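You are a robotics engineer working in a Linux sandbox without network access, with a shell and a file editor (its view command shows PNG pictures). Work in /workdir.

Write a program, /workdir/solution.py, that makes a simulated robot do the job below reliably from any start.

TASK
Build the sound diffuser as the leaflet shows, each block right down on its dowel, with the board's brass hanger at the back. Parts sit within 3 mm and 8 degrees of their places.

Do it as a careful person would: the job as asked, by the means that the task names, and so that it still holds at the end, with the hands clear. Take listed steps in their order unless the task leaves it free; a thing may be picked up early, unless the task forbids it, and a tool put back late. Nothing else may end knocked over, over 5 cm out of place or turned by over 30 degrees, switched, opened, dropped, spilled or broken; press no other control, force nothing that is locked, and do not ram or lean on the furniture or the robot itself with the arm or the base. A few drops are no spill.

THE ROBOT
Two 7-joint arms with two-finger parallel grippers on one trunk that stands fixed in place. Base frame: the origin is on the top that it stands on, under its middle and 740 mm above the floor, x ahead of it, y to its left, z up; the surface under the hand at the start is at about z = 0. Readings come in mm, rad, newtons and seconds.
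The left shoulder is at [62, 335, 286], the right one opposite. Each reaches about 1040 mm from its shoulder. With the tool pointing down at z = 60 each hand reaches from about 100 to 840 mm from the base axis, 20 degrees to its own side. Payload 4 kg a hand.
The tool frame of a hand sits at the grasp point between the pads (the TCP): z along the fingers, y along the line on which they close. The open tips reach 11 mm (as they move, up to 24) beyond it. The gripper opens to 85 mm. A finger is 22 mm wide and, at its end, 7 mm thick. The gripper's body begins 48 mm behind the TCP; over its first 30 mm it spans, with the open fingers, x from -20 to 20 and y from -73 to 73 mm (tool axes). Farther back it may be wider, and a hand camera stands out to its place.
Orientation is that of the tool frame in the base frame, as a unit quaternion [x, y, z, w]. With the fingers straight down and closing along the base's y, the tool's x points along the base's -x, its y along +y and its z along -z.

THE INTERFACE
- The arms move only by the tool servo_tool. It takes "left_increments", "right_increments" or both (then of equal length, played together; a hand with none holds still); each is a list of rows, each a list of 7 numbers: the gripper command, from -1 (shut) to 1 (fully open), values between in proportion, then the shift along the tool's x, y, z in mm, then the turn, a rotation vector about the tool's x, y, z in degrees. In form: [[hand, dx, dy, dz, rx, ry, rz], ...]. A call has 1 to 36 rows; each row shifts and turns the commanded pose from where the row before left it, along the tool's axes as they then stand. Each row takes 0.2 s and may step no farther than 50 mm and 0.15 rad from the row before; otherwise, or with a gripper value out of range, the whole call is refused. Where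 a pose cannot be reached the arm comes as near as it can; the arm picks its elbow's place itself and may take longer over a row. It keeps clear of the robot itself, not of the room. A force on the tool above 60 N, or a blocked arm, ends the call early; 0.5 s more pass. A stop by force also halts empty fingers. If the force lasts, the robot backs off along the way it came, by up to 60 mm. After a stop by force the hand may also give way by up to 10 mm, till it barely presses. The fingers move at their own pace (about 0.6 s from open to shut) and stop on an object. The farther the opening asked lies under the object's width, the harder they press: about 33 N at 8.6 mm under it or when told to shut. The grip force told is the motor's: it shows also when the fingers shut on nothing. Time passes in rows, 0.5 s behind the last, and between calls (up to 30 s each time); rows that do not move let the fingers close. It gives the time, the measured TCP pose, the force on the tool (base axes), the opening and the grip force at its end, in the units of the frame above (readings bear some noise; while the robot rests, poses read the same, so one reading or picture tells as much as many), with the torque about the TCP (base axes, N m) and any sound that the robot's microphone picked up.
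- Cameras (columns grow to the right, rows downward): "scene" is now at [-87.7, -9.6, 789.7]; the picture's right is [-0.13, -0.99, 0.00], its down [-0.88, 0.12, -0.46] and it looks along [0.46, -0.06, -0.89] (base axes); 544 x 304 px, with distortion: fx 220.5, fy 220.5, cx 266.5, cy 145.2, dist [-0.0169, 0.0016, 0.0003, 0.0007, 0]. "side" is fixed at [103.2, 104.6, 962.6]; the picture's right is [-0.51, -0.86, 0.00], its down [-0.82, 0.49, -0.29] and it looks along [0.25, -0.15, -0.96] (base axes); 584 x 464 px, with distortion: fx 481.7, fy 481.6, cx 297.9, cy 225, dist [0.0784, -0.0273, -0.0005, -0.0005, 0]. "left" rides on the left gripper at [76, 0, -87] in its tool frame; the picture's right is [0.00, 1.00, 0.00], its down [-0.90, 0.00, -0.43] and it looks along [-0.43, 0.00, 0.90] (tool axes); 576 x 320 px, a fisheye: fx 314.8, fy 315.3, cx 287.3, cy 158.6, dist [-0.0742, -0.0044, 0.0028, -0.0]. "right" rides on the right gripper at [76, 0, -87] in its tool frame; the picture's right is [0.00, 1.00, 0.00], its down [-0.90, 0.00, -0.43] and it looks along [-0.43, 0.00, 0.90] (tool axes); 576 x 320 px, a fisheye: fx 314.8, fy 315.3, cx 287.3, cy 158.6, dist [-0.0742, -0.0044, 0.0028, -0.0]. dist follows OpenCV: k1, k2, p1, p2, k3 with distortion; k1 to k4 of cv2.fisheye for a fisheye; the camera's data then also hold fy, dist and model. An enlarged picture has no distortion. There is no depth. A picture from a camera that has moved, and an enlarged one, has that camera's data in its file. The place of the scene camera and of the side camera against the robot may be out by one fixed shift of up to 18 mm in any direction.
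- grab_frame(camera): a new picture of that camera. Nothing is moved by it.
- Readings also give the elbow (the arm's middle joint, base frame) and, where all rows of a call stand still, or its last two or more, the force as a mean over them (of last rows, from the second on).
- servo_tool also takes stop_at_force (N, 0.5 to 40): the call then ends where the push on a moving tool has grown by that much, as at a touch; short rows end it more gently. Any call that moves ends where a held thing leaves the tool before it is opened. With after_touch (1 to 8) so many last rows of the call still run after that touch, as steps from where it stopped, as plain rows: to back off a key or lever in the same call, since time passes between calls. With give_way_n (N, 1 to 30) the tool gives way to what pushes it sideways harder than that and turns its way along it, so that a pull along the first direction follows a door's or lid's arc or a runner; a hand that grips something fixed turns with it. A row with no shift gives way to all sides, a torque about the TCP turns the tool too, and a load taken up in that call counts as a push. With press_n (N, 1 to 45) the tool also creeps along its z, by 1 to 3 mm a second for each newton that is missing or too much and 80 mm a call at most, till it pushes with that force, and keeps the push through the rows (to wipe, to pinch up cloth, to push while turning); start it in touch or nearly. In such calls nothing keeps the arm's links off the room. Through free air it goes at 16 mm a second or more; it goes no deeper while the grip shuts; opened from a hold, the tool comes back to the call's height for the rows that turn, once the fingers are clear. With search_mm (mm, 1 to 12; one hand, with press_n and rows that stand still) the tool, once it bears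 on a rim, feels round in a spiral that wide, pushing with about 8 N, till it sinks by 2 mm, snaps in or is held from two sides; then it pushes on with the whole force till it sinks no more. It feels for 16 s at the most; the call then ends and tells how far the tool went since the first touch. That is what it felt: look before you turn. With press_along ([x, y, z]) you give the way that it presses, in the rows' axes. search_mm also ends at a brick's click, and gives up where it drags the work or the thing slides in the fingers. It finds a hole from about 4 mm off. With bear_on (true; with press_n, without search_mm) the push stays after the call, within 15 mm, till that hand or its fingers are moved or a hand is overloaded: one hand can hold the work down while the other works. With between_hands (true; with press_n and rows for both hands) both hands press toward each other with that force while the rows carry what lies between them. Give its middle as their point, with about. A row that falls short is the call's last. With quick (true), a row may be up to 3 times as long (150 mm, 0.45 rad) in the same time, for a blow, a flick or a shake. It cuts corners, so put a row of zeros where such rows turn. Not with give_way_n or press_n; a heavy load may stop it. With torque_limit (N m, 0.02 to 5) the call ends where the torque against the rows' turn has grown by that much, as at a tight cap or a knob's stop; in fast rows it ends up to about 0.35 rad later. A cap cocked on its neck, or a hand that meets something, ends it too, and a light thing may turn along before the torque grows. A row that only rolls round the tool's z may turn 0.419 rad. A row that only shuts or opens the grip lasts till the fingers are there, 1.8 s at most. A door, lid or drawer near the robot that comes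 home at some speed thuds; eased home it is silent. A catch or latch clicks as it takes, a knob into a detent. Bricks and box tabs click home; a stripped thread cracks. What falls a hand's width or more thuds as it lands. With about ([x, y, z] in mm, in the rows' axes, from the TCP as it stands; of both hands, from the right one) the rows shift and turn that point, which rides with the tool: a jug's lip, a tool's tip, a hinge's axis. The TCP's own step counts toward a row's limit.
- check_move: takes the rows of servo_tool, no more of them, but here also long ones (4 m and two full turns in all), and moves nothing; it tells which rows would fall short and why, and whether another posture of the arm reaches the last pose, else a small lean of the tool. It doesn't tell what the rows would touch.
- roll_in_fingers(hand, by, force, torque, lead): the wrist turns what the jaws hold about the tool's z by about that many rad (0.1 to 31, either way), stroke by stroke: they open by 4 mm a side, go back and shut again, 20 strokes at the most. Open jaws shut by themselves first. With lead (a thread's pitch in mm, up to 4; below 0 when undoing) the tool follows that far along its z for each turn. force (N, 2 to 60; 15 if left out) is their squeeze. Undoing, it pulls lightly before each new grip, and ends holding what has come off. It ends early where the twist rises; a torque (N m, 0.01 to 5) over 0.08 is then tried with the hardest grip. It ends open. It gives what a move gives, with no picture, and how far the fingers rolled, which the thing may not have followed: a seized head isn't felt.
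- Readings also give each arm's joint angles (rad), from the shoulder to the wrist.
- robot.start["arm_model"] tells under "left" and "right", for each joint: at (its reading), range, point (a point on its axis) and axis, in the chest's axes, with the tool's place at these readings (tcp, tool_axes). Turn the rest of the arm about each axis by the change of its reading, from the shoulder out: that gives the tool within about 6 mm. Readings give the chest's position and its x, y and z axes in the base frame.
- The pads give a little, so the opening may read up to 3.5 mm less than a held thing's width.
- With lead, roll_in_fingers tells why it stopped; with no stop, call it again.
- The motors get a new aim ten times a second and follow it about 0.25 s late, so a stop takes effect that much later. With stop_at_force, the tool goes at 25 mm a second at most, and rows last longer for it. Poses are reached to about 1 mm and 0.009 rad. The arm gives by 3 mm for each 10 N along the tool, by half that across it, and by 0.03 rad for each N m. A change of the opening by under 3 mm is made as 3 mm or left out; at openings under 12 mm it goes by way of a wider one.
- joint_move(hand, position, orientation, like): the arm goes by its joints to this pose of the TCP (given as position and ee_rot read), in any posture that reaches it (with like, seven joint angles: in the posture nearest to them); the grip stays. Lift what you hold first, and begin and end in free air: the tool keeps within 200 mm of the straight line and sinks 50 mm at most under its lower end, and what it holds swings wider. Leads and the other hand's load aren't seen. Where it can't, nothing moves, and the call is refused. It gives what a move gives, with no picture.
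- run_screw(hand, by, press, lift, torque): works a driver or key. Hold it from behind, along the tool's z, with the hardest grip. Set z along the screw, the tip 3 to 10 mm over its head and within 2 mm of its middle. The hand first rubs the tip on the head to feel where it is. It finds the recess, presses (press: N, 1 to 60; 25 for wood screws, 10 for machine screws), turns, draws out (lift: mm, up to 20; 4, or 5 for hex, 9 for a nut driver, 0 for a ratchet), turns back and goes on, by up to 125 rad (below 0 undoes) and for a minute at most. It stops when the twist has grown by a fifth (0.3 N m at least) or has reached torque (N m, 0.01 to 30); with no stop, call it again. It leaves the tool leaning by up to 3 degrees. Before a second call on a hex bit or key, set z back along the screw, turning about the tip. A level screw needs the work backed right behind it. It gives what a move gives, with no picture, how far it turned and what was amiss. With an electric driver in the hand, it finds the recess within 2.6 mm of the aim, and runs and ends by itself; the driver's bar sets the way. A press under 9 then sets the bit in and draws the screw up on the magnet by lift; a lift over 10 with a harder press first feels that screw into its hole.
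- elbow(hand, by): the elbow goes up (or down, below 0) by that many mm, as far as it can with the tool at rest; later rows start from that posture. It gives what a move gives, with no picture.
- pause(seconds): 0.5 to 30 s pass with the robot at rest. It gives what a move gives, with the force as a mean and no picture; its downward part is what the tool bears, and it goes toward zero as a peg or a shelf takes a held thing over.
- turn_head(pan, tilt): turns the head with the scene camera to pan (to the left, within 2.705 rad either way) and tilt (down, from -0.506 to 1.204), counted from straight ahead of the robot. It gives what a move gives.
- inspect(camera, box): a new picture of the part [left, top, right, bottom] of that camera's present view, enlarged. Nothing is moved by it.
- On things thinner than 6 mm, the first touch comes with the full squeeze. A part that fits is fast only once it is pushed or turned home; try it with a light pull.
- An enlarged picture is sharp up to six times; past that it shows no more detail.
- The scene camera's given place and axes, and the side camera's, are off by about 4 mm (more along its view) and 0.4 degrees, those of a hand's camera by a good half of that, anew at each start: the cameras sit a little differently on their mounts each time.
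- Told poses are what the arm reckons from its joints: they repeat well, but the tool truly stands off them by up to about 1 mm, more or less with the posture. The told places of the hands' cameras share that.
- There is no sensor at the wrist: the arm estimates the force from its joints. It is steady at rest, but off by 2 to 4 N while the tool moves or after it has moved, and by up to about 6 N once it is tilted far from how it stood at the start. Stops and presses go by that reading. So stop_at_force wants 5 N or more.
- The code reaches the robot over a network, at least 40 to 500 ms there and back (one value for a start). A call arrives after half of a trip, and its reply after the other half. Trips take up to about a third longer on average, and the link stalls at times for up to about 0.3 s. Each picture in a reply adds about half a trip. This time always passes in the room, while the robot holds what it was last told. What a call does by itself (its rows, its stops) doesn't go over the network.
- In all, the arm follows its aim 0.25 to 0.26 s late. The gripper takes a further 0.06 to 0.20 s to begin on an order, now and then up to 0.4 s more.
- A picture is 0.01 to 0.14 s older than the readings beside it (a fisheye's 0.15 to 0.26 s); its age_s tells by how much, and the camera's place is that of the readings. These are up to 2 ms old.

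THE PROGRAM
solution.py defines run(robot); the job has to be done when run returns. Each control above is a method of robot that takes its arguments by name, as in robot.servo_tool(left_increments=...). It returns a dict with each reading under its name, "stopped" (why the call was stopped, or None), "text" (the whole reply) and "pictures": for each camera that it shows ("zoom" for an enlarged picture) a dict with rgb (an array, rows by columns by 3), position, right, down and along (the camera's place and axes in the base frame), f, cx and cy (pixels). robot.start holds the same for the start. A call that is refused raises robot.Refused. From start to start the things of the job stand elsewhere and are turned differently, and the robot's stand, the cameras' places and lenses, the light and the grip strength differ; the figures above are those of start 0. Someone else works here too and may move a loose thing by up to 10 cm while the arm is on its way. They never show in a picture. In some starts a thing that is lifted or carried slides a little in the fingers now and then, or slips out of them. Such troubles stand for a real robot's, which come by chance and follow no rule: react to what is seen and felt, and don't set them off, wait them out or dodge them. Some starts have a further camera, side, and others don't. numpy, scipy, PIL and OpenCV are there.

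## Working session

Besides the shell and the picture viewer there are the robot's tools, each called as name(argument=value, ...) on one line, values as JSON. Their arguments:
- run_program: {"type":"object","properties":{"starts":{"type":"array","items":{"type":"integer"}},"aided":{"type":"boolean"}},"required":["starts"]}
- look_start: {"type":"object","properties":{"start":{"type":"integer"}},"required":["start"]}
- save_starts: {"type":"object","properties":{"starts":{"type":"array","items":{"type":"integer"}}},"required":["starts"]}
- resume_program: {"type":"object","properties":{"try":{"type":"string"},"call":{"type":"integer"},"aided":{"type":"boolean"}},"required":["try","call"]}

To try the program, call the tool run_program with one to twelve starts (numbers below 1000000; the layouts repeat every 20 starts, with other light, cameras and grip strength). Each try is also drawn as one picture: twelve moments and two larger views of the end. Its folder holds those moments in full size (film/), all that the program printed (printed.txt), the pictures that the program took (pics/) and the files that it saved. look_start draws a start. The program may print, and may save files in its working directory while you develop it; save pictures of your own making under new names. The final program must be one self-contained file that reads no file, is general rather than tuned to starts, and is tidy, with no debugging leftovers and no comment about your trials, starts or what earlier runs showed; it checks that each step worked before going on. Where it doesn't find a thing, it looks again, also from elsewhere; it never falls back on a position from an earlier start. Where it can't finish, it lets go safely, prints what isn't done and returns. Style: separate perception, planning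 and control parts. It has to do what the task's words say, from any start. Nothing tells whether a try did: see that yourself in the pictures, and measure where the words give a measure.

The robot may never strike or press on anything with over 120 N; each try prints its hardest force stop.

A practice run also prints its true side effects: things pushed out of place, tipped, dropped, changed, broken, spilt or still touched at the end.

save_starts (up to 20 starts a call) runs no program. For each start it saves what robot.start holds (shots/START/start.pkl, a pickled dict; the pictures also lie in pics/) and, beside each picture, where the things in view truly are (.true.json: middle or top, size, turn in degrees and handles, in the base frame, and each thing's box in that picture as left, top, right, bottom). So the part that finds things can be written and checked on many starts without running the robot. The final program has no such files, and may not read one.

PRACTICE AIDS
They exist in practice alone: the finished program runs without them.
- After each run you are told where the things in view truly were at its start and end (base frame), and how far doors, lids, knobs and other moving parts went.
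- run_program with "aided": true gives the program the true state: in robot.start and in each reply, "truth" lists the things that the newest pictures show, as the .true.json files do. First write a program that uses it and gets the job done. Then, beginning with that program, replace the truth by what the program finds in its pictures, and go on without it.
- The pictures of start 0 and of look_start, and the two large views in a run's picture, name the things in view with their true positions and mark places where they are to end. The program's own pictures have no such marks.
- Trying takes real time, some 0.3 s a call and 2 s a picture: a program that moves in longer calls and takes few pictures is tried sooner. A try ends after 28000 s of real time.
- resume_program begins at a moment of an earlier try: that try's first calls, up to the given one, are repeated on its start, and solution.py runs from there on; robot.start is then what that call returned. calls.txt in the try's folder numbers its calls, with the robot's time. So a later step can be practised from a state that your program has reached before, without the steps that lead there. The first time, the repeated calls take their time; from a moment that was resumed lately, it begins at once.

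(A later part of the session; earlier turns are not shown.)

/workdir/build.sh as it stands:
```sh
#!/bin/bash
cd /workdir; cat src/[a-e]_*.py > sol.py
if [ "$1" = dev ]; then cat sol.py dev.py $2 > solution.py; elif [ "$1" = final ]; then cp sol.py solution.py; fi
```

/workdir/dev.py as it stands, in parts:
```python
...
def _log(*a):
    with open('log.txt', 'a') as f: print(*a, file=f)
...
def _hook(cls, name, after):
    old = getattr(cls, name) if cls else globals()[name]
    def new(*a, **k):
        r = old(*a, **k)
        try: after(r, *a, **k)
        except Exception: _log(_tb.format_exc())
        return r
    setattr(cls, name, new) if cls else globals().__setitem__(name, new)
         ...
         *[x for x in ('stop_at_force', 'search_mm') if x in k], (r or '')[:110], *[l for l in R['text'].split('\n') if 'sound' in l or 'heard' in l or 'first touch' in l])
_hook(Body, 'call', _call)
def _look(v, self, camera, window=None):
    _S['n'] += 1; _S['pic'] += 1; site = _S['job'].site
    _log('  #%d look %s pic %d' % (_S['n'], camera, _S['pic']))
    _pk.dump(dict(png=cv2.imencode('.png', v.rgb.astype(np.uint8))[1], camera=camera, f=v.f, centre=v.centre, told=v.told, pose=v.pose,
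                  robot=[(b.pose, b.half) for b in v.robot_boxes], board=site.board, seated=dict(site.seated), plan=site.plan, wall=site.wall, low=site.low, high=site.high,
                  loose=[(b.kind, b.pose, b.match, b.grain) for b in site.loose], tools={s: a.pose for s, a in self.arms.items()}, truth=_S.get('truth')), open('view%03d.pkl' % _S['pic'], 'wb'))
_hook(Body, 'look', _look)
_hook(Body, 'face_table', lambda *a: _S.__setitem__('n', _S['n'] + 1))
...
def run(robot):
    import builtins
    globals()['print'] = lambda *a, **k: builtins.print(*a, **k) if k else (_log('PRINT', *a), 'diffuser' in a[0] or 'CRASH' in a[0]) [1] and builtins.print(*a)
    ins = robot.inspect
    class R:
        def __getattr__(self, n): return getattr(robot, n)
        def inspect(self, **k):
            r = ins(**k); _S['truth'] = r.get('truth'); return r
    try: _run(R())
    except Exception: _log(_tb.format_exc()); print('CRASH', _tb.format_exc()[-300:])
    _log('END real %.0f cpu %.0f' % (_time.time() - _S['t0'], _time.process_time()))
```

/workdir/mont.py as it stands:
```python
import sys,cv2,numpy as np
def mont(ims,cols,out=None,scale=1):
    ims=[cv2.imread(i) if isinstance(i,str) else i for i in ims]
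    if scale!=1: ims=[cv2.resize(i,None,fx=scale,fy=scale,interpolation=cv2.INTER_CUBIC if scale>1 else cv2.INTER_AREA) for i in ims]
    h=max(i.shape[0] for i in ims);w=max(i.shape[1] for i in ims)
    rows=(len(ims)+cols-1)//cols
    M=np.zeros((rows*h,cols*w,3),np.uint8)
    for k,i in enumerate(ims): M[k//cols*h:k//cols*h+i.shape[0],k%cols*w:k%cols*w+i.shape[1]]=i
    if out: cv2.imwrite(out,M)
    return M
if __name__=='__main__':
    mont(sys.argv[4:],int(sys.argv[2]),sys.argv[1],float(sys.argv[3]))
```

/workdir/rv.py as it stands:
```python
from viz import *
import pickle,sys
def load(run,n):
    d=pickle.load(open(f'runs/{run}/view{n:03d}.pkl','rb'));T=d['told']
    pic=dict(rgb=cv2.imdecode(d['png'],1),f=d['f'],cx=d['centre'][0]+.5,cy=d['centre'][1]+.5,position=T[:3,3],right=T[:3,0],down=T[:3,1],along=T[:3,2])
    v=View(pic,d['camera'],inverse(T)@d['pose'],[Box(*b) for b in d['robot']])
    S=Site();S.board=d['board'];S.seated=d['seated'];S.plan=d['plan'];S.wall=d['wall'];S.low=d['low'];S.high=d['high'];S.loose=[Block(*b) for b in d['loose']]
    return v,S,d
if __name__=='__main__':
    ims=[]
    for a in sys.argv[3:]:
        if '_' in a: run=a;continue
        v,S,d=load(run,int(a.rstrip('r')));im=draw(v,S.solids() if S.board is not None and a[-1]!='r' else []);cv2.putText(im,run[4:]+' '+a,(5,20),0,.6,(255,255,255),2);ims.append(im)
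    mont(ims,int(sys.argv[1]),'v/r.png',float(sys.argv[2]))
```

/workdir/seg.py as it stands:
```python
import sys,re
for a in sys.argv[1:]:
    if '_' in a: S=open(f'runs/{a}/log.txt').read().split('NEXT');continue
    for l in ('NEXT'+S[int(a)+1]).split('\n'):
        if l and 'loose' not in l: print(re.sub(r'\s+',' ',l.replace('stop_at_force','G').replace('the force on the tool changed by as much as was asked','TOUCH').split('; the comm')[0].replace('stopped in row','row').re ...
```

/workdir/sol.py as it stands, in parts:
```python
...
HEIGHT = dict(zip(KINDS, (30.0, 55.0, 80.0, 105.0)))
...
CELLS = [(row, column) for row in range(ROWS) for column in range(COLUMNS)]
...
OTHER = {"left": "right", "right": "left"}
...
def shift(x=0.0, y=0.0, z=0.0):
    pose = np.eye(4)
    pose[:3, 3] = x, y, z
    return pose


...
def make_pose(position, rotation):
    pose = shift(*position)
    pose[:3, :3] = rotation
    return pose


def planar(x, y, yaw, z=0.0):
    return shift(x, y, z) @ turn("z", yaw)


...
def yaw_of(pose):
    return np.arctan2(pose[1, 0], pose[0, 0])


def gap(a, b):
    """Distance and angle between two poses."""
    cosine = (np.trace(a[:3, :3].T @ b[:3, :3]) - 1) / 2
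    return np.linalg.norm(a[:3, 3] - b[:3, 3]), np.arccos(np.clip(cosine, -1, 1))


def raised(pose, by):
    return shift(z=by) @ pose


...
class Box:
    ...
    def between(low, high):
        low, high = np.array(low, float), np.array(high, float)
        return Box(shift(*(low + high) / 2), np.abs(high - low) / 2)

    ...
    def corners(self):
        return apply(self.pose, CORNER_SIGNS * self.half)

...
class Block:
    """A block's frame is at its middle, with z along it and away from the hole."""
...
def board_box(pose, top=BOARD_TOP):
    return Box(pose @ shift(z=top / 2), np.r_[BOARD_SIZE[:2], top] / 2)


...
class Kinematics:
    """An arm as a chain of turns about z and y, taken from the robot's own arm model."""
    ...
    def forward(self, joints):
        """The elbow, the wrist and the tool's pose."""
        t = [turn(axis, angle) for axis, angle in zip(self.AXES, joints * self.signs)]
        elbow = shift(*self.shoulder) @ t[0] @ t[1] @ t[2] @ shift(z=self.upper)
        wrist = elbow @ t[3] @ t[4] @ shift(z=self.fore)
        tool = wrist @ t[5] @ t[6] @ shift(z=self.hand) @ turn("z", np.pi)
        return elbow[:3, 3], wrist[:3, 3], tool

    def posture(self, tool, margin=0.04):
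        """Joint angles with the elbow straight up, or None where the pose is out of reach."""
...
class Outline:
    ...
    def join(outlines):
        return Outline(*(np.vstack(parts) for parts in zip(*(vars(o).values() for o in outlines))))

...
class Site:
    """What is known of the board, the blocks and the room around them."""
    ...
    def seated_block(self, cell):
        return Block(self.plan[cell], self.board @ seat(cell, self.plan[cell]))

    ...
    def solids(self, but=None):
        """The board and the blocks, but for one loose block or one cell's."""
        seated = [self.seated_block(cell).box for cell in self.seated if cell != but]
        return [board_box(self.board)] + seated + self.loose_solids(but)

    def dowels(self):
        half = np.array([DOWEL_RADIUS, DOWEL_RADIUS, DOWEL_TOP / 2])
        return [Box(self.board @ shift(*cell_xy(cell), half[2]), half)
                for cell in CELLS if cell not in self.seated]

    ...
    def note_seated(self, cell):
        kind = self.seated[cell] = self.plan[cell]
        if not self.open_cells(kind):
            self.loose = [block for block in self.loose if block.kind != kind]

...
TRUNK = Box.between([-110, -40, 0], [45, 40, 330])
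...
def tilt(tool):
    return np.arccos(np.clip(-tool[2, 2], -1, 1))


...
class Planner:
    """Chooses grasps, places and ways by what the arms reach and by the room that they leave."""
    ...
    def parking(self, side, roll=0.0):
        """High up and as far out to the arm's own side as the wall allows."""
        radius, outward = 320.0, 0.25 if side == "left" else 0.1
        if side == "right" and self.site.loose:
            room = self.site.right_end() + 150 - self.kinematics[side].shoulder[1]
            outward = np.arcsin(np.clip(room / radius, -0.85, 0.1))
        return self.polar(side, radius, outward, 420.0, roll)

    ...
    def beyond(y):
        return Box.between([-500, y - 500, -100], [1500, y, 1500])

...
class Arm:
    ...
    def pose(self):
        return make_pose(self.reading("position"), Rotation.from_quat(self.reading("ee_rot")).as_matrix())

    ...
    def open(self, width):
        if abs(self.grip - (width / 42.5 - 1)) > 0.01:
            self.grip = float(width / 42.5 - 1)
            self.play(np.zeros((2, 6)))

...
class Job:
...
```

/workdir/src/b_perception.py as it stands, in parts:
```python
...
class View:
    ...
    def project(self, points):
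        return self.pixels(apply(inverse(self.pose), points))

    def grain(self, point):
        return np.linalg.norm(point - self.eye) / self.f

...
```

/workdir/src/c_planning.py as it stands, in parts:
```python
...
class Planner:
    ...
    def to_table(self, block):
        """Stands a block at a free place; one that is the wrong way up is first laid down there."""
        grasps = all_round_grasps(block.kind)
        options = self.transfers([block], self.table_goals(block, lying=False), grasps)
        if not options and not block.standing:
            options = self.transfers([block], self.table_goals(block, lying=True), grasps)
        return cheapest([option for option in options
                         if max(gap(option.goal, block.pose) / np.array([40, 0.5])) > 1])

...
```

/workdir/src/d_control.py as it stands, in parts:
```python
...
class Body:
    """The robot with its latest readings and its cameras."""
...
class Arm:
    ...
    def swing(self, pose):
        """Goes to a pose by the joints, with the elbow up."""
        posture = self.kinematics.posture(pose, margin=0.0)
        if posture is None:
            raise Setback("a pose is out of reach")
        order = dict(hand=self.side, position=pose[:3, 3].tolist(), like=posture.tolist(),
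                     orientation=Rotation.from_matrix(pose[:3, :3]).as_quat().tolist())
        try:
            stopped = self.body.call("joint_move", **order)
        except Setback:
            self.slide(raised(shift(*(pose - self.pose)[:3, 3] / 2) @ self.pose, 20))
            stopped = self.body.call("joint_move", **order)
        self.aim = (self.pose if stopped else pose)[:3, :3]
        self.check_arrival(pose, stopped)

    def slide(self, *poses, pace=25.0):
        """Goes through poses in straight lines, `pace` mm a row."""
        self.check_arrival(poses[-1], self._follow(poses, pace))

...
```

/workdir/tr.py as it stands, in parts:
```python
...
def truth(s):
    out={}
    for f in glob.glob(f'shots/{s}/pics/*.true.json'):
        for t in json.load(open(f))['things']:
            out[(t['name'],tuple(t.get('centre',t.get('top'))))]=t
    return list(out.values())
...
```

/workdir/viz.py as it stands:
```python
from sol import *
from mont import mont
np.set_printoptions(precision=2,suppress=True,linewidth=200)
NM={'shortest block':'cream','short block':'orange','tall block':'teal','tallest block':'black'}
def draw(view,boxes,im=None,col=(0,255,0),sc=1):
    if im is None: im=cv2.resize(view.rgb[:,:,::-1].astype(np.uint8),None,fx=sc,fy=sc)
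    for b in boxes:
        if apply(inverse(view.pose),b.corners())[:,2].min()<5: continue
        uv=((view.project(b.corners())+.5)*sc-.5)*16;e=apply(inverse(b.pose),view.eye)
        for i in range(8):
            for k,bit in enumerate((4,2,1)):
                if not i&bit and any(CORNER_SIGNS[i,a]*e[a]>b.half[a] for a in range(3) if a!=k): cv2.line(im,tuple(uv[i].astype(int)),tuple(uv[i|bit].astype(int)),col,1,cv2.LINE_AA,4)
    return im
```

View /workdir/v/a.png

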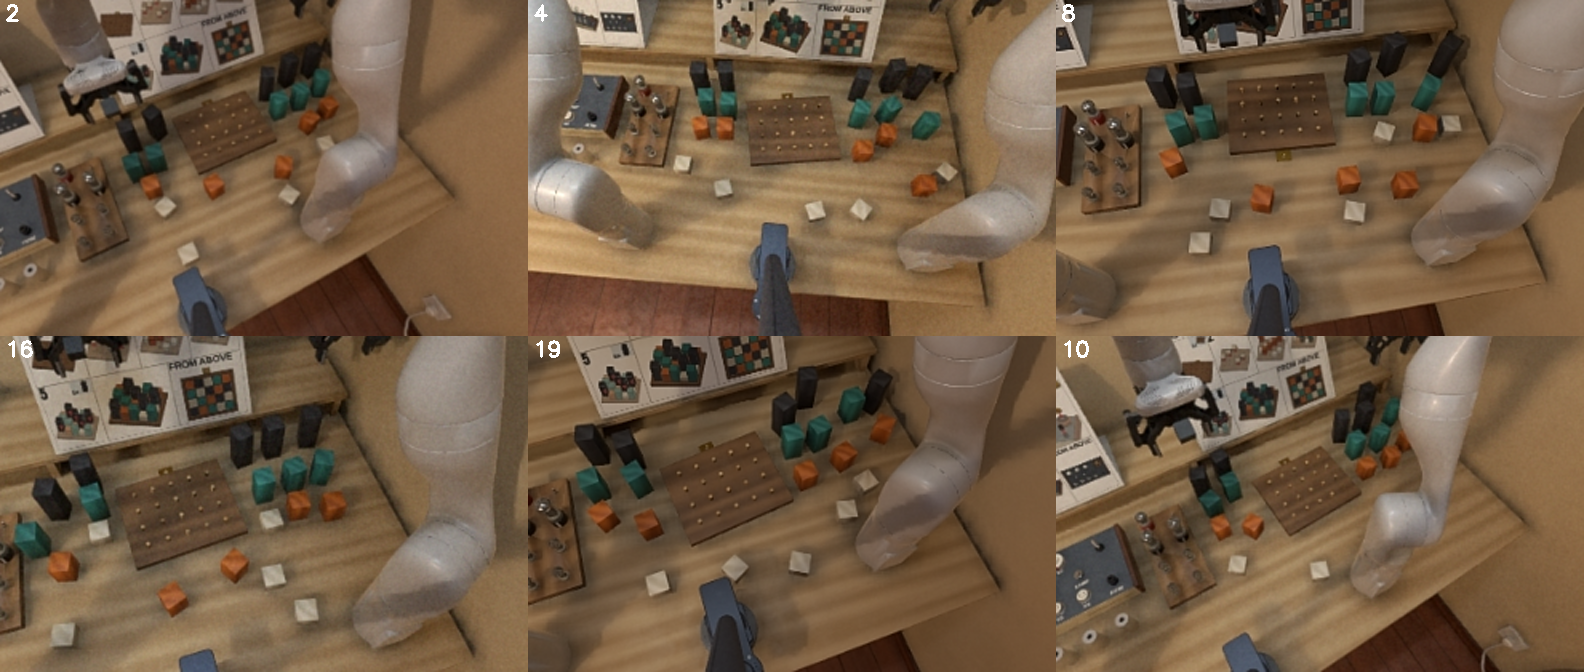

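```bash
cd /workdir && python -c "import mujoco; print(mujoco.__version__)"; python seg.py 010_start48 8 9 10 11 12 13 14 | grep -v 'joint\|look\|servo\|board' | cut -c1-200 | uniq | head -40; python seg.py 010_start48 7 9 11 13 | grep 'pic\|SCRUT\|NEXT' | sed 's/.*pic/p/' | tr '\n' ' ' | cut -c1-1800
```

```text
3.10.0
NEXT ('cream', 'left', array([ 343.2, -234.9, 19. ]), array([ 292., -252., 19.]), 'cost 4.2 lean 105', 56.0)
 held m0.80 [-0.5 -0.2 0.1 0. -0. -0. ]
NEXT ('cream', 'left', array([ 292., -252., 19.]), array([ 208., -204., 19.]), 'cost 2.1 lean 105', 56.0)
 sits (1, 1) True m0.69 [-0. -0.8 -0.7 -1.6]
 sits (2, 4) True m0.78 [-0. -0.4 -0.7 0.7]
 sits (0, 2) True m0.69 [-1.4 -0.3 0.2 -1.6]
 SCRUT [ 292. -252.] 5 lack [0, 0, 0, 0] seated 3 ('cream', array([ 292.3, -252.5, 19. ]), array([ 70., -71., 0.]), '0.71')
NEXT ('cream', 'left', array([ 292.3, -252.5, 19. ]), array([ 208., -204., 19.]), 'cost 4.4 lean 105', 56.0)
 held m0.80 [-0.1 0.4 0. -0. -0. 0. ]
NEXT ('cream', 'left', array([ 208., -204., 19.]), array([ 292., -252., 19.]), 'cost 1.8 lean 105', 56.0)
 sits (1, 1) True m0.72 [-0.3 -0.8 -0.1 0. ]
 sits (2, 4) True m0.73 [-0. -0.7 0.8 0. ]
 sits (0, 2) True m0.69 [-0.3 0.7 -1.9 0.7]
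 SCRUT [ 208. -204.] 5 lack [0, 0, 0, 0] seated 3 ('cream', array([ 207.5, -204.1, 19. ]), array([ 3., 100., -0.]), '0.70')
NEXT ('cream', 'left', array([ 207.5, -204.1, 19. ]), array([ 292., -252., 15.]), 'cost 11.4 lean 60', 56.0)
 held m0.82 [-0.8 1. -0.9 0. 0. 0. ]
NEXT ('cream', 'left', array([ 292., -252., 15.]), (3, 3), 'cost 4.0 lean 0', 56.0)
!!! Setback a block stands on its head
PRINT Looking again: a block stands on its head.
 sits (1, 1) True m0.69 [ 0.4 -0.5 -0.8 -1.9]
 sits (2, 4) True m0.76 [-0.3 -0.8 -0.1 0.9]
 sits (0, 2) True m0.70 [-0.3 0. -0.8 -2.4]
 SCRUT [ 292.4 -251.7] 5 lack [0, 0, 0, 0] seated 3 ('cream', array([ 293.1, -252.3, 15. ]), array([ 0., -0., -100.]), '0.64')
NEXT ('cream', 'left', array([ 293.1, -252.3, 15. ]), array([ 292., -252., 19.]), 'cost 10.0 lean 120', 56.0)
PRINT Not fitted: the cream block in row 3 from the hanger, column 1.
PRINT Not fitted: the cream block in row 4 from the hanger, column 4.
PRINT Not fitted: the orange block in row 1 from the hanger, column 1.
PRINT Not fitted: the orange block in row 1 from the hanger, column 5.
PRINT Not fitted: the orange block in row 2 from the hanger, column 4.
PRINT Not fitted: the orange block in row 3 from the hanger, column 3.
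PRINT Not fitted: the orange block in row 4 from the hanger, column 2.
PRINT Not fitted: the teal block in row 1 from the hanger, column 4.
PRINT Not fitted: the teal block in row 2 from the hanger, column 1.
PRINT Not fitted: the teal block in row 3 from the hanger, column 2.
PRINT Not fitted: the teal block in row 4 from the hanger, column 3.
PRINT Not fitted: the teal block in row 4 from the hanger, column 5.
PRINT Not fitted: the black block in row 1 from the hanger, column 2.
PRINT Not fitted: the black block in row 2 from the hanger, column 3.
PRINT Not fitted: the black block in row 2 from the hanger, column 5.
PRINT Not fitted: the black block in row 3 from the hanger, column 4.
NEXT ('cream', 'right', array([ 297.4, -436.4, 15. ]), (2, 0), 'cost 5.1 lean 30', 56.0) p 37 p 38 p 39 p 40 p 41 p 42 p 43 p 44 p 45  SCRUT [ 346.4 -236.3] 5 lack [0, 0, 0, 0] seated 3 ('cream', array([ 343.2, -234.9, 19. ]), array([ 93., -37., 0.]), '0.76') NEXT ('cream', 'left', array([ 292., -252., 19.]), array([ 208., -204., 19.]), 'cost 2.1 lean 105', 56.0) p 47 p 48 p 49 p 50 p 51  SCRUT [ 292. -252.] 5 lack [0, 0, 0, 0] seated 3 ('cream', array([ 292.3, -252.5, 19. ]), array([ 70., -71., 0.]), '0.71') NEXT ('cream', 'left', array([ 208., -204., 19.]), array([ 292., -252., 19.]), 'cost 1.8 lean 105', 56.0) p 53 p 54 p 55 p 56 p 57  SCRUT [ 208. -204.] 5 lack [0, 0, 0, 0] seated 3 ('cream', array([ 207.5, -204.1, 19. ]), array([ 3., 100., -0.]), '0.70') NEXT ('cream', 'left', array([ 292., -252., 15.]), (3, 3), 'cost 4.0 lean 0', 56.0) p 59 p 60 p 61 p 62 p 63 p 64 p 65 p 66 p 67  SCRUT [ 292.4 -251.7] 5 lack [0, 0, 0, 0] seated 3 ('cream', array([ 293.1, -252.3, 15. ]), array([ 0., -0., -100.]), '0.64') 
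```

```bash
cd /workdir && cat > crop.py <<'E'
from rv import *
# crop.py cols half(mm) run x,y,z n n n ...
ims=[]
for a in sys.argv[3:]:
    if '_' in a: run=a;continue
    if ',' in a: P=np.array(a.split(','),float);continue
    v,S,d=load(run,int(a));uv=v.project(P);r=float(sys.argv[2])/v.grain(P);k=120/r
    im=cv2.warpAffine(v.rgb[...,::-1].astype(np.uint8),np.array([[k,0,120-k*uv[0]],[0,k,120-k*uv[1]]]),(240,240),flags=cv2.INTER_CUBIC)
    cv2.putText(im,a,(3,15),0,.5,(255,255,255),1);ims.append(im)
mont(ims,int(sys.argv[1]),'v/r.png',1)
E
python crop.py 5 55 010_start48 343,-235,19 41 42 43 44 45 208,-204,19 53 54 55 56 57 292,-252,19 63 64 65 66 67
```

```text
(no output)
```

View /workdir/v/r.png

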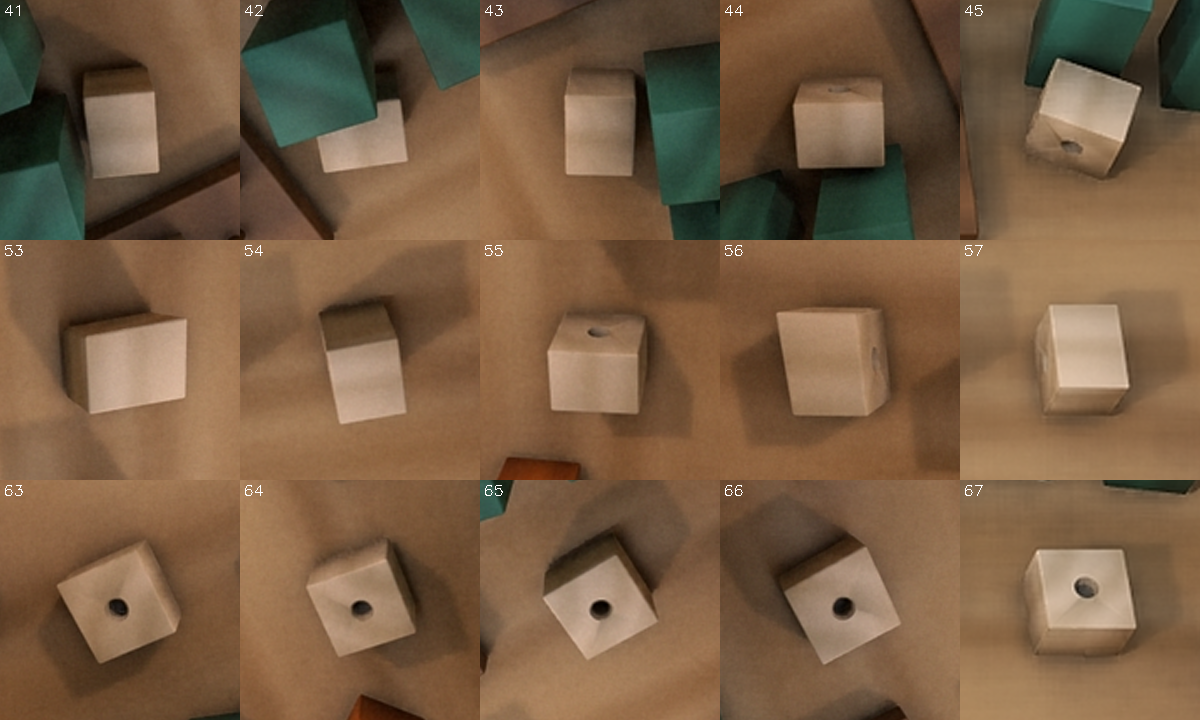

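```bash
cd /workdir && python seg.py 010_start48 14 | head -14; grep -n 'joint_move' runs/010_start48/calls.txt | tail -3 | cut -c1-400; echo; python seg.py 010_start44 7 | grep -v 'PRINT Not\|sits'| cut -c1-150 | head -70
```

```text
NEXT ('cream', 'left', array([ 293.1, -252.3, 15. ]), array([ 292., -252., 19.]), 'cost 10.0 lean 120', 56.0)
 #221 561s joint l [381.9 193.3 420.4] F [ 0.1 0.6 -1.8] w 56.0 
 #222 562s joint l [381.8 194. 420. ] F [ 0.4 0.4 -1.5] w 56.0 
 #223 569s joint l [ 293.1 -239.5 165.4] F [-1.4 -2. -0.2] w 56.0 
 #224 575s servo l [ 292.5 -239.9 27.4] F [-0.1 -0.6 0. ] w 56.0 G 
 #225 577s servo l [ 292.5 -239.8 27.3] F [-0.2 -0.6 0.1] w 38.0 
 #226 579s servo l [ 292.5 -239.8 149. ] F [-1.1 -2. 0.2] w 38.0 
!!! Setback joint_move was refused: it found no way there; nothing moved
 #227 580s servo l [ 288.8 -241.4 170.5] F [-2.6 -0.7 -0.1] w 38.0 
!!! Setback joint_move was refused: it found no way there; nothing moved
PRINT Looking again: joint_move was refused: it found no way there; nothing moved.
!!! Setback joint_move was refused: it found no way there; nothing moved
 #228 581s servo l [ 285. -242.5 181.1] F [-1.8 -0.3 -0.6] w 38.0 
!!! Setback joint_move was refused: it found no way there; nothing moved
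221:221 560.6 s joint_move
222:222 561.5 s joint_move
223:223 569.1 s joint_move

NEXT ('cream', 'right', array([ 251. , -412.5, 15. ]), (2, 0), 'cost 5.2 lean 20', 56.0)
 #133 346s joint r [ 254.8 -409.4 164.6] F [ 0.3 1.2 -0.4] w 46.8 
 #134 347s servo r [ 254.7 -409.2 164.6] F [ 0.3 1.1 -0.3] w 56.0 
 #135 look right pic 44
 #136 354s servo r [ 253.9 -408.6 35.9] F [ 1. -0.5 1.9] w 56.0 G 
 #137 356s servo r [ 253.8 -408.7 36. ] F [ 1. -0.5 1.9] w 38.0 
 #138 357s servo r [ 253.8 -408.7 122.8] F [ 2. 0.2 -0.5] w 0.0 row 5 (right): the held thing left the tool
!!! Setback the right arm did not arrive (row 5 (right): the held thing left the tool
PRINT Looking again: the right arm did not arrive (row 5 (right): the held thing left the tool
 #139 359s servo r [ 253.6 -407.9 165.7] F [ 1.6 -0.3 -1.6] w 0.0 
 #140 362s joint r [ 380. -317.8 420.2] F [ 0.5 -0.1 -0.5] w 0.0 
 #141 look scene pic 45
 board True 0.81 [350.7 -30.1 8.6]
 #142 look scene pic 46
 #143 look scene pic 47
 #144 look scene pic 48
 SCRUT [ 299. -449.9] 1 lack [1, 0, 0, 0] seated 4
 #145 369s joint r [ 348.7 -298. 209.9] F [ 1.2 -0.2 1.8] w 0.0 
 #146 371s servo r [ 348.8 -298. 209.8] F [1.2 0. 1.9] w 84.8 
 #147 look right pic 49
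 #148 377s joint r [ 348.8 -304.5 210.1] F [ 0.6 -0.2 1. ] w 84.8 
 #149 look right pic 50
 #150 383s joint r [ 348.9 -355.5 209.8] F [0.4 2.1 1.3] w 84.8 
 #151 look right pic 51
 #152 389s joint r [ 347.7 -357. 229.7] F [1.1 0.8 0.7] w 84.8 
 #153 390s joint r [ 348.6 -361.5 209.7] F [0.5 0.5 2.5] w 84.8 
 #154 look right pic 52
 #155 394s joint r [ 380.1 -317.7 420.5] F [ 2.4 -0.7 -0.1] w 84.8 
 #156 look scene pic 53
 SCRUT [ 320.1 -330. ] 5 lack [0, 0, 0, 0] seated 4 ('cream', array([ 295.5, -445.8, 19. ]), array([-60., 80., -0.]), '0.75')
!!! Stuck no cream block is in reach
PRINT The diffuser is not finished: no cream block is in reach.
END real 441 cpu 30
```

```bash
cd /workdir && cat > phys.py <<'E'
"""My own little drop model, only to make plausible heaps for testing the planner."""
import mujoco,numpy as np
from sol import *
def q(T):
    x,y,z,w=Rotation.from_matrix(T[:3,:3]).as_quat();return f'pos="{T[0,3]/1e3} {T[1,3]/1e3} {T[2,3]/1e3}" quat="{w} {x} {y} {z}"'
def gbox(b,ex=''): return f'<geom type="box" size="{b.half[0]/1e3} {b.half[1]/1e3} {b.half[2]/1e3}" {q(b.pose)} {ex}/>'
def holed(kind):
    h=HEIGHT[kind]/2;r=4.8;d=16-h
    return [Box.between([-19,-19,d],[19,19,h]),Box.between([-19,-19,-h],[-r,19,d]),Box.between([r,-19,-h],[19,19,d]),Box.between([-r,-19,-h],[r,-r,d]),Box.between([-r,r,-h],[r,19,d])]
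def fall(S,block,vel,rng,rack):
    x=['<mujoco><option timestep="0.001" cone="elliptic" impratio="3"/><default><geom density="600" friction="%.2f .003 .0001" solref="0.005 %.2f"/></default><worldbody><geom type="plane" size="2 2 .1"/>'%(rng.uniform(.35,.7),rng.uniform(.6,1))]
    for b in [Planner.beyond(S.wall),TRUNK,Box.between([533,-1500,55],[800,1500,70]),Box.between([230,rack,0],[500,rack+400,40])]: x.append(gbox(b))
    for y in(.33,-.33): x.append(f'<geom type="cylinder" size=".047 .1" pos=".06 {y} .1"/>')
    x.append(gbox(board_box(S.board)))
    for c in S.seated: x.append(gbox(S.seated_block(c).box))
    for d in S.dowels(): x.append(f'<geom type="cylinder" size=".004 .0155" {q(d.pose)}/>')
    B=[block]+S.loose
    for b in B: x.append(f'<body {q(b.pose)}><freejoint/>'+''.join(map(gbox,holed(b.kind) if not b.standing else [Block(b.kind,np.eye(4)).box]))+'</body>')
    m=mujoco.MjModel.from_xml_string(''.join(x)+'</worldbody></mujoco>');d=mujoco.MjData(m)
    d.qvel[:3]=vel/1e3+rng.normal(0,.015,3);d.qvel[3:6]=rng.normal(0,.5,3)
    mujoco.mj_step(m,d,1800);out=[]
    for i,b in enumerate(B):
        p=d.qpos[7*i:7*i+7];T=make_pose(p[:3]*1e3,Rotation.from_quat(p[[4,5,6,3]]).as_matrix())
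        out.append(b if i and gap(T,b.pose)[0]<1 else Block(b.kind,T,.8,.5))
    return out
E
cat > mock.py <<'E'
from viz import *
from tr import truth
import pickle,time,sys,copy
d0=pickle.load(open('shots/0/start.pkl','rb'))
PLAN=dict(zip(CELLS,[{'o':'orange','b':'black','c':'cream','t':'teal'}[c] for c in 'obctotcbobctobcbotct']))
class FakeArm:
    def __init__(s,side): s.side=side;s.kinematics=Kinematics(d0['arm_model'][side],d0['chest position']);s.parked=True;s.load=None;s.opening=47
def job_of(S):
    J=Job.__new__(Job);J.site=S;J.arms={h:FakeArm(h) for h in OTHER};J.planner=Planner(S,J.arms)
    for h,a in J.arms.items(): a.joints=a.kinematics.posture(J.planner.parking(h))
    return J
def site_of(s):
    T=truth(s);S=Site();S.plan=PLAN
    t=[t for t in T if 'board' in t['name']][0];S.board=planar(*t['centre'][:2],np.radians(t['yaw']+90))@shift(-12.5)
    S.loose=[Block(NM[t['name']],planar(*t['centre'][:2],np.radians(t['yaw']),HEIGHT[NM[t['name']]]/2),.8,.5) for t in T if t['name'] in NM]
    c=np.vstack([b.corners() for b in S.solids()]);S.low=c[:,:2].min(0);S.high=c[:,:2].max(0);S.wall=S.board[1,3]-432;S.rack=S.board[1,3]+282
    return S
def tag(t): return '%s%s%.0f%s%s'%(t.block.kind[0],t.side[0].upper(),t.cost,'^%.0f'%np.degrees(tilt(t.block.pose@t.grasp)) if tilt(t.block.pose@t.grasp)>.02 else '','' if t.cell else 'T' if t.goal[2,2]>.9 else 'Y')
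def do(J,t):
    S=J.site;S.loose.remove(t.block);a=J.arms[t.side];o=J.arms[OTHER[t.side]];a.parked=False;o.parked=True;o.joints=o.kinematics.posture(J.planner.parking(o.side))
    a.joints=a.kinematics.posture((S.board if t.cell else np.eye(4))@t.goal@t.grasp)
    if t.cell: S.note_seated(t.cell)
    else: S.loose.append(Block(t.block.kind,t.goal))
E
cat tr.py; python - <<'E'
from mock import *
for s in range(20):
    S=site_of(s);print(s,len(S.loose),S.board[:2,3].round(),np.degrees(yaw_of(S.board)).round(),(S.low-[0,S.board[1,3]]).round(),(S.high-[0,S.board[1,3]]).round())
E
```

```text
import json,glob
def truth(s):
    out={}
    for f in glob.glob(f'shots/{s}/pics/*.true.json'):
        for t in json.load(open(f))['things']:
            out[(t['name'],tuple(t.get('centre',t.get('top'))))]=t
    return list(out.values())
if __name__=='__main__':
  for s in range(20):
    T=truth(s)
    print(s,len(T),[ (t['name'],t['centre'],t['size'],t['yaw']) for t in T if 'block' not in t['name']], set(k for t in T for k in t))
    print('    ',[(t['name'][:-6],int(t['centre'][0]),int(t['centre'][1]),int(t['yaw']),t['tilt']) for t in sorted(T,key=lambda t:t['size'][2]) if 'block' in t['name']] if s in(0,1,5) else '')
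0 15 [309. -21.] -1.0 [ 122. -284.] [516. 293.]
1 15 [374. -34.] 7.0 [ 145. -267.] [494. 300.]
2 15 [ 394. -238.] 0.0 [ 106. -266.] [492. 274.]
3 15 [380. -28.] -2.0 [ 164. -248.] [512. 286.]
4 15 [349. -31.] 8.0 [ 105. -287.] [530. 286.]
5 15 [393. -69.] 89.0 [ 149. -278.] [509. 286.]
6 15 [ 363. -140.] -3.0 [ 123. -279.] [516. 291.]
7 15 [362. -79.] 5.0 [ 124. -269.] [510. 278.]
8 15 [395. -72.] 177.0 [  98. -300.] [509. 272.]
9 15 [360. -80.] 0.0 [ 129. -276.] [500. 262.]
10 15 [ 340. -328.] 3.0 [  79. -275.] [507. 281.]
11 15 [ 335. -136.] 2.0 [  86. -263.] [505. 304.]
12 15 [384. -42.] 88.0 [  80. -263.] [502. 282.]
13 15 [361. -36.] -3.0 [ 153. -270.] [516. 305.]
14 15 [316. -19.] 0.0 [ 122. -279.] [511. 283.]
15 15 [307. -32.] -3.0 [ 137. -259.] [516. 284.]
16 15 [376. -32.] 5.0 [ 158. -254.] [504. 304.]
17 15 [285. -29.] 2.0 [  51. -270.] [466. 286.]
18 15 [388. -31.] -1.0 [ 120. -281.] [528. 287.]
19 15 [287. -78.] 7.0 [  48. -283.] [470. 277.]
```

```bash
cd /workdir && python - <<'E'
p='src/d_control.py';s=open(p).read()
old=s[s.index("        except Setback:\n            self.slide(raised(shift"):s.index("        self.aim = (self.pose if stopped")]
s=s.replace(old,"""        except Setback:
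            count = 1 + min(int(np.abs(posture - self.joints).max() / 0.25), 11)
            for part in np.array_split(np.linspace(self.joints, posture, 2 * count + 1)[1:], 2):
                self.slide(*(self.kinematics.forward(joints)[2] for joints in part))
            return
""")
open(p,'w').write(s)
p='src/c_planning.py';s=open(p).read()
s=s.replace("if max(gap(option.goal, block.pose) / np.array([40, 0.5])) > 1])","if gap(option.goal, block.pose)[0] > 60 or not block.standing])")
open(p,'w').write(s)
p='dev.py';s=open(p).read()
s=s.replace("_hook(Body, 'call', _call)","""_hook(Body, 'call', _call)
_ocall = Body.call
def _call2(self, control, **k):
    try: return _ocall(self, control, **k)
    except Setback:
        if 'like' in k: _log('   REFUSED', k['hand'], np.round(self.arms[k['hand']].joints, 2).tolist(), np.round(k['like'], 2).tolist(), np.round(self.arms[OTHER[k['hand']]].joints, 2).tolist())
        raise
Body.call = _call2""")
s=s.replace("builtins.print(*a, **k) if k else (_log('PRINT', *a),","builtins.print(*a, **k) if k else (a[0][:3] in ('Not', 'Loo') or _log('PRINT', *a),")
open(p,'w').write(s)
E
echo "MOST_STEPS = 30; MOST_SETBACKS = 4" > short.py; ./build.sh dev short.py; python -c "import solution"
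```

```text
(no output)
```

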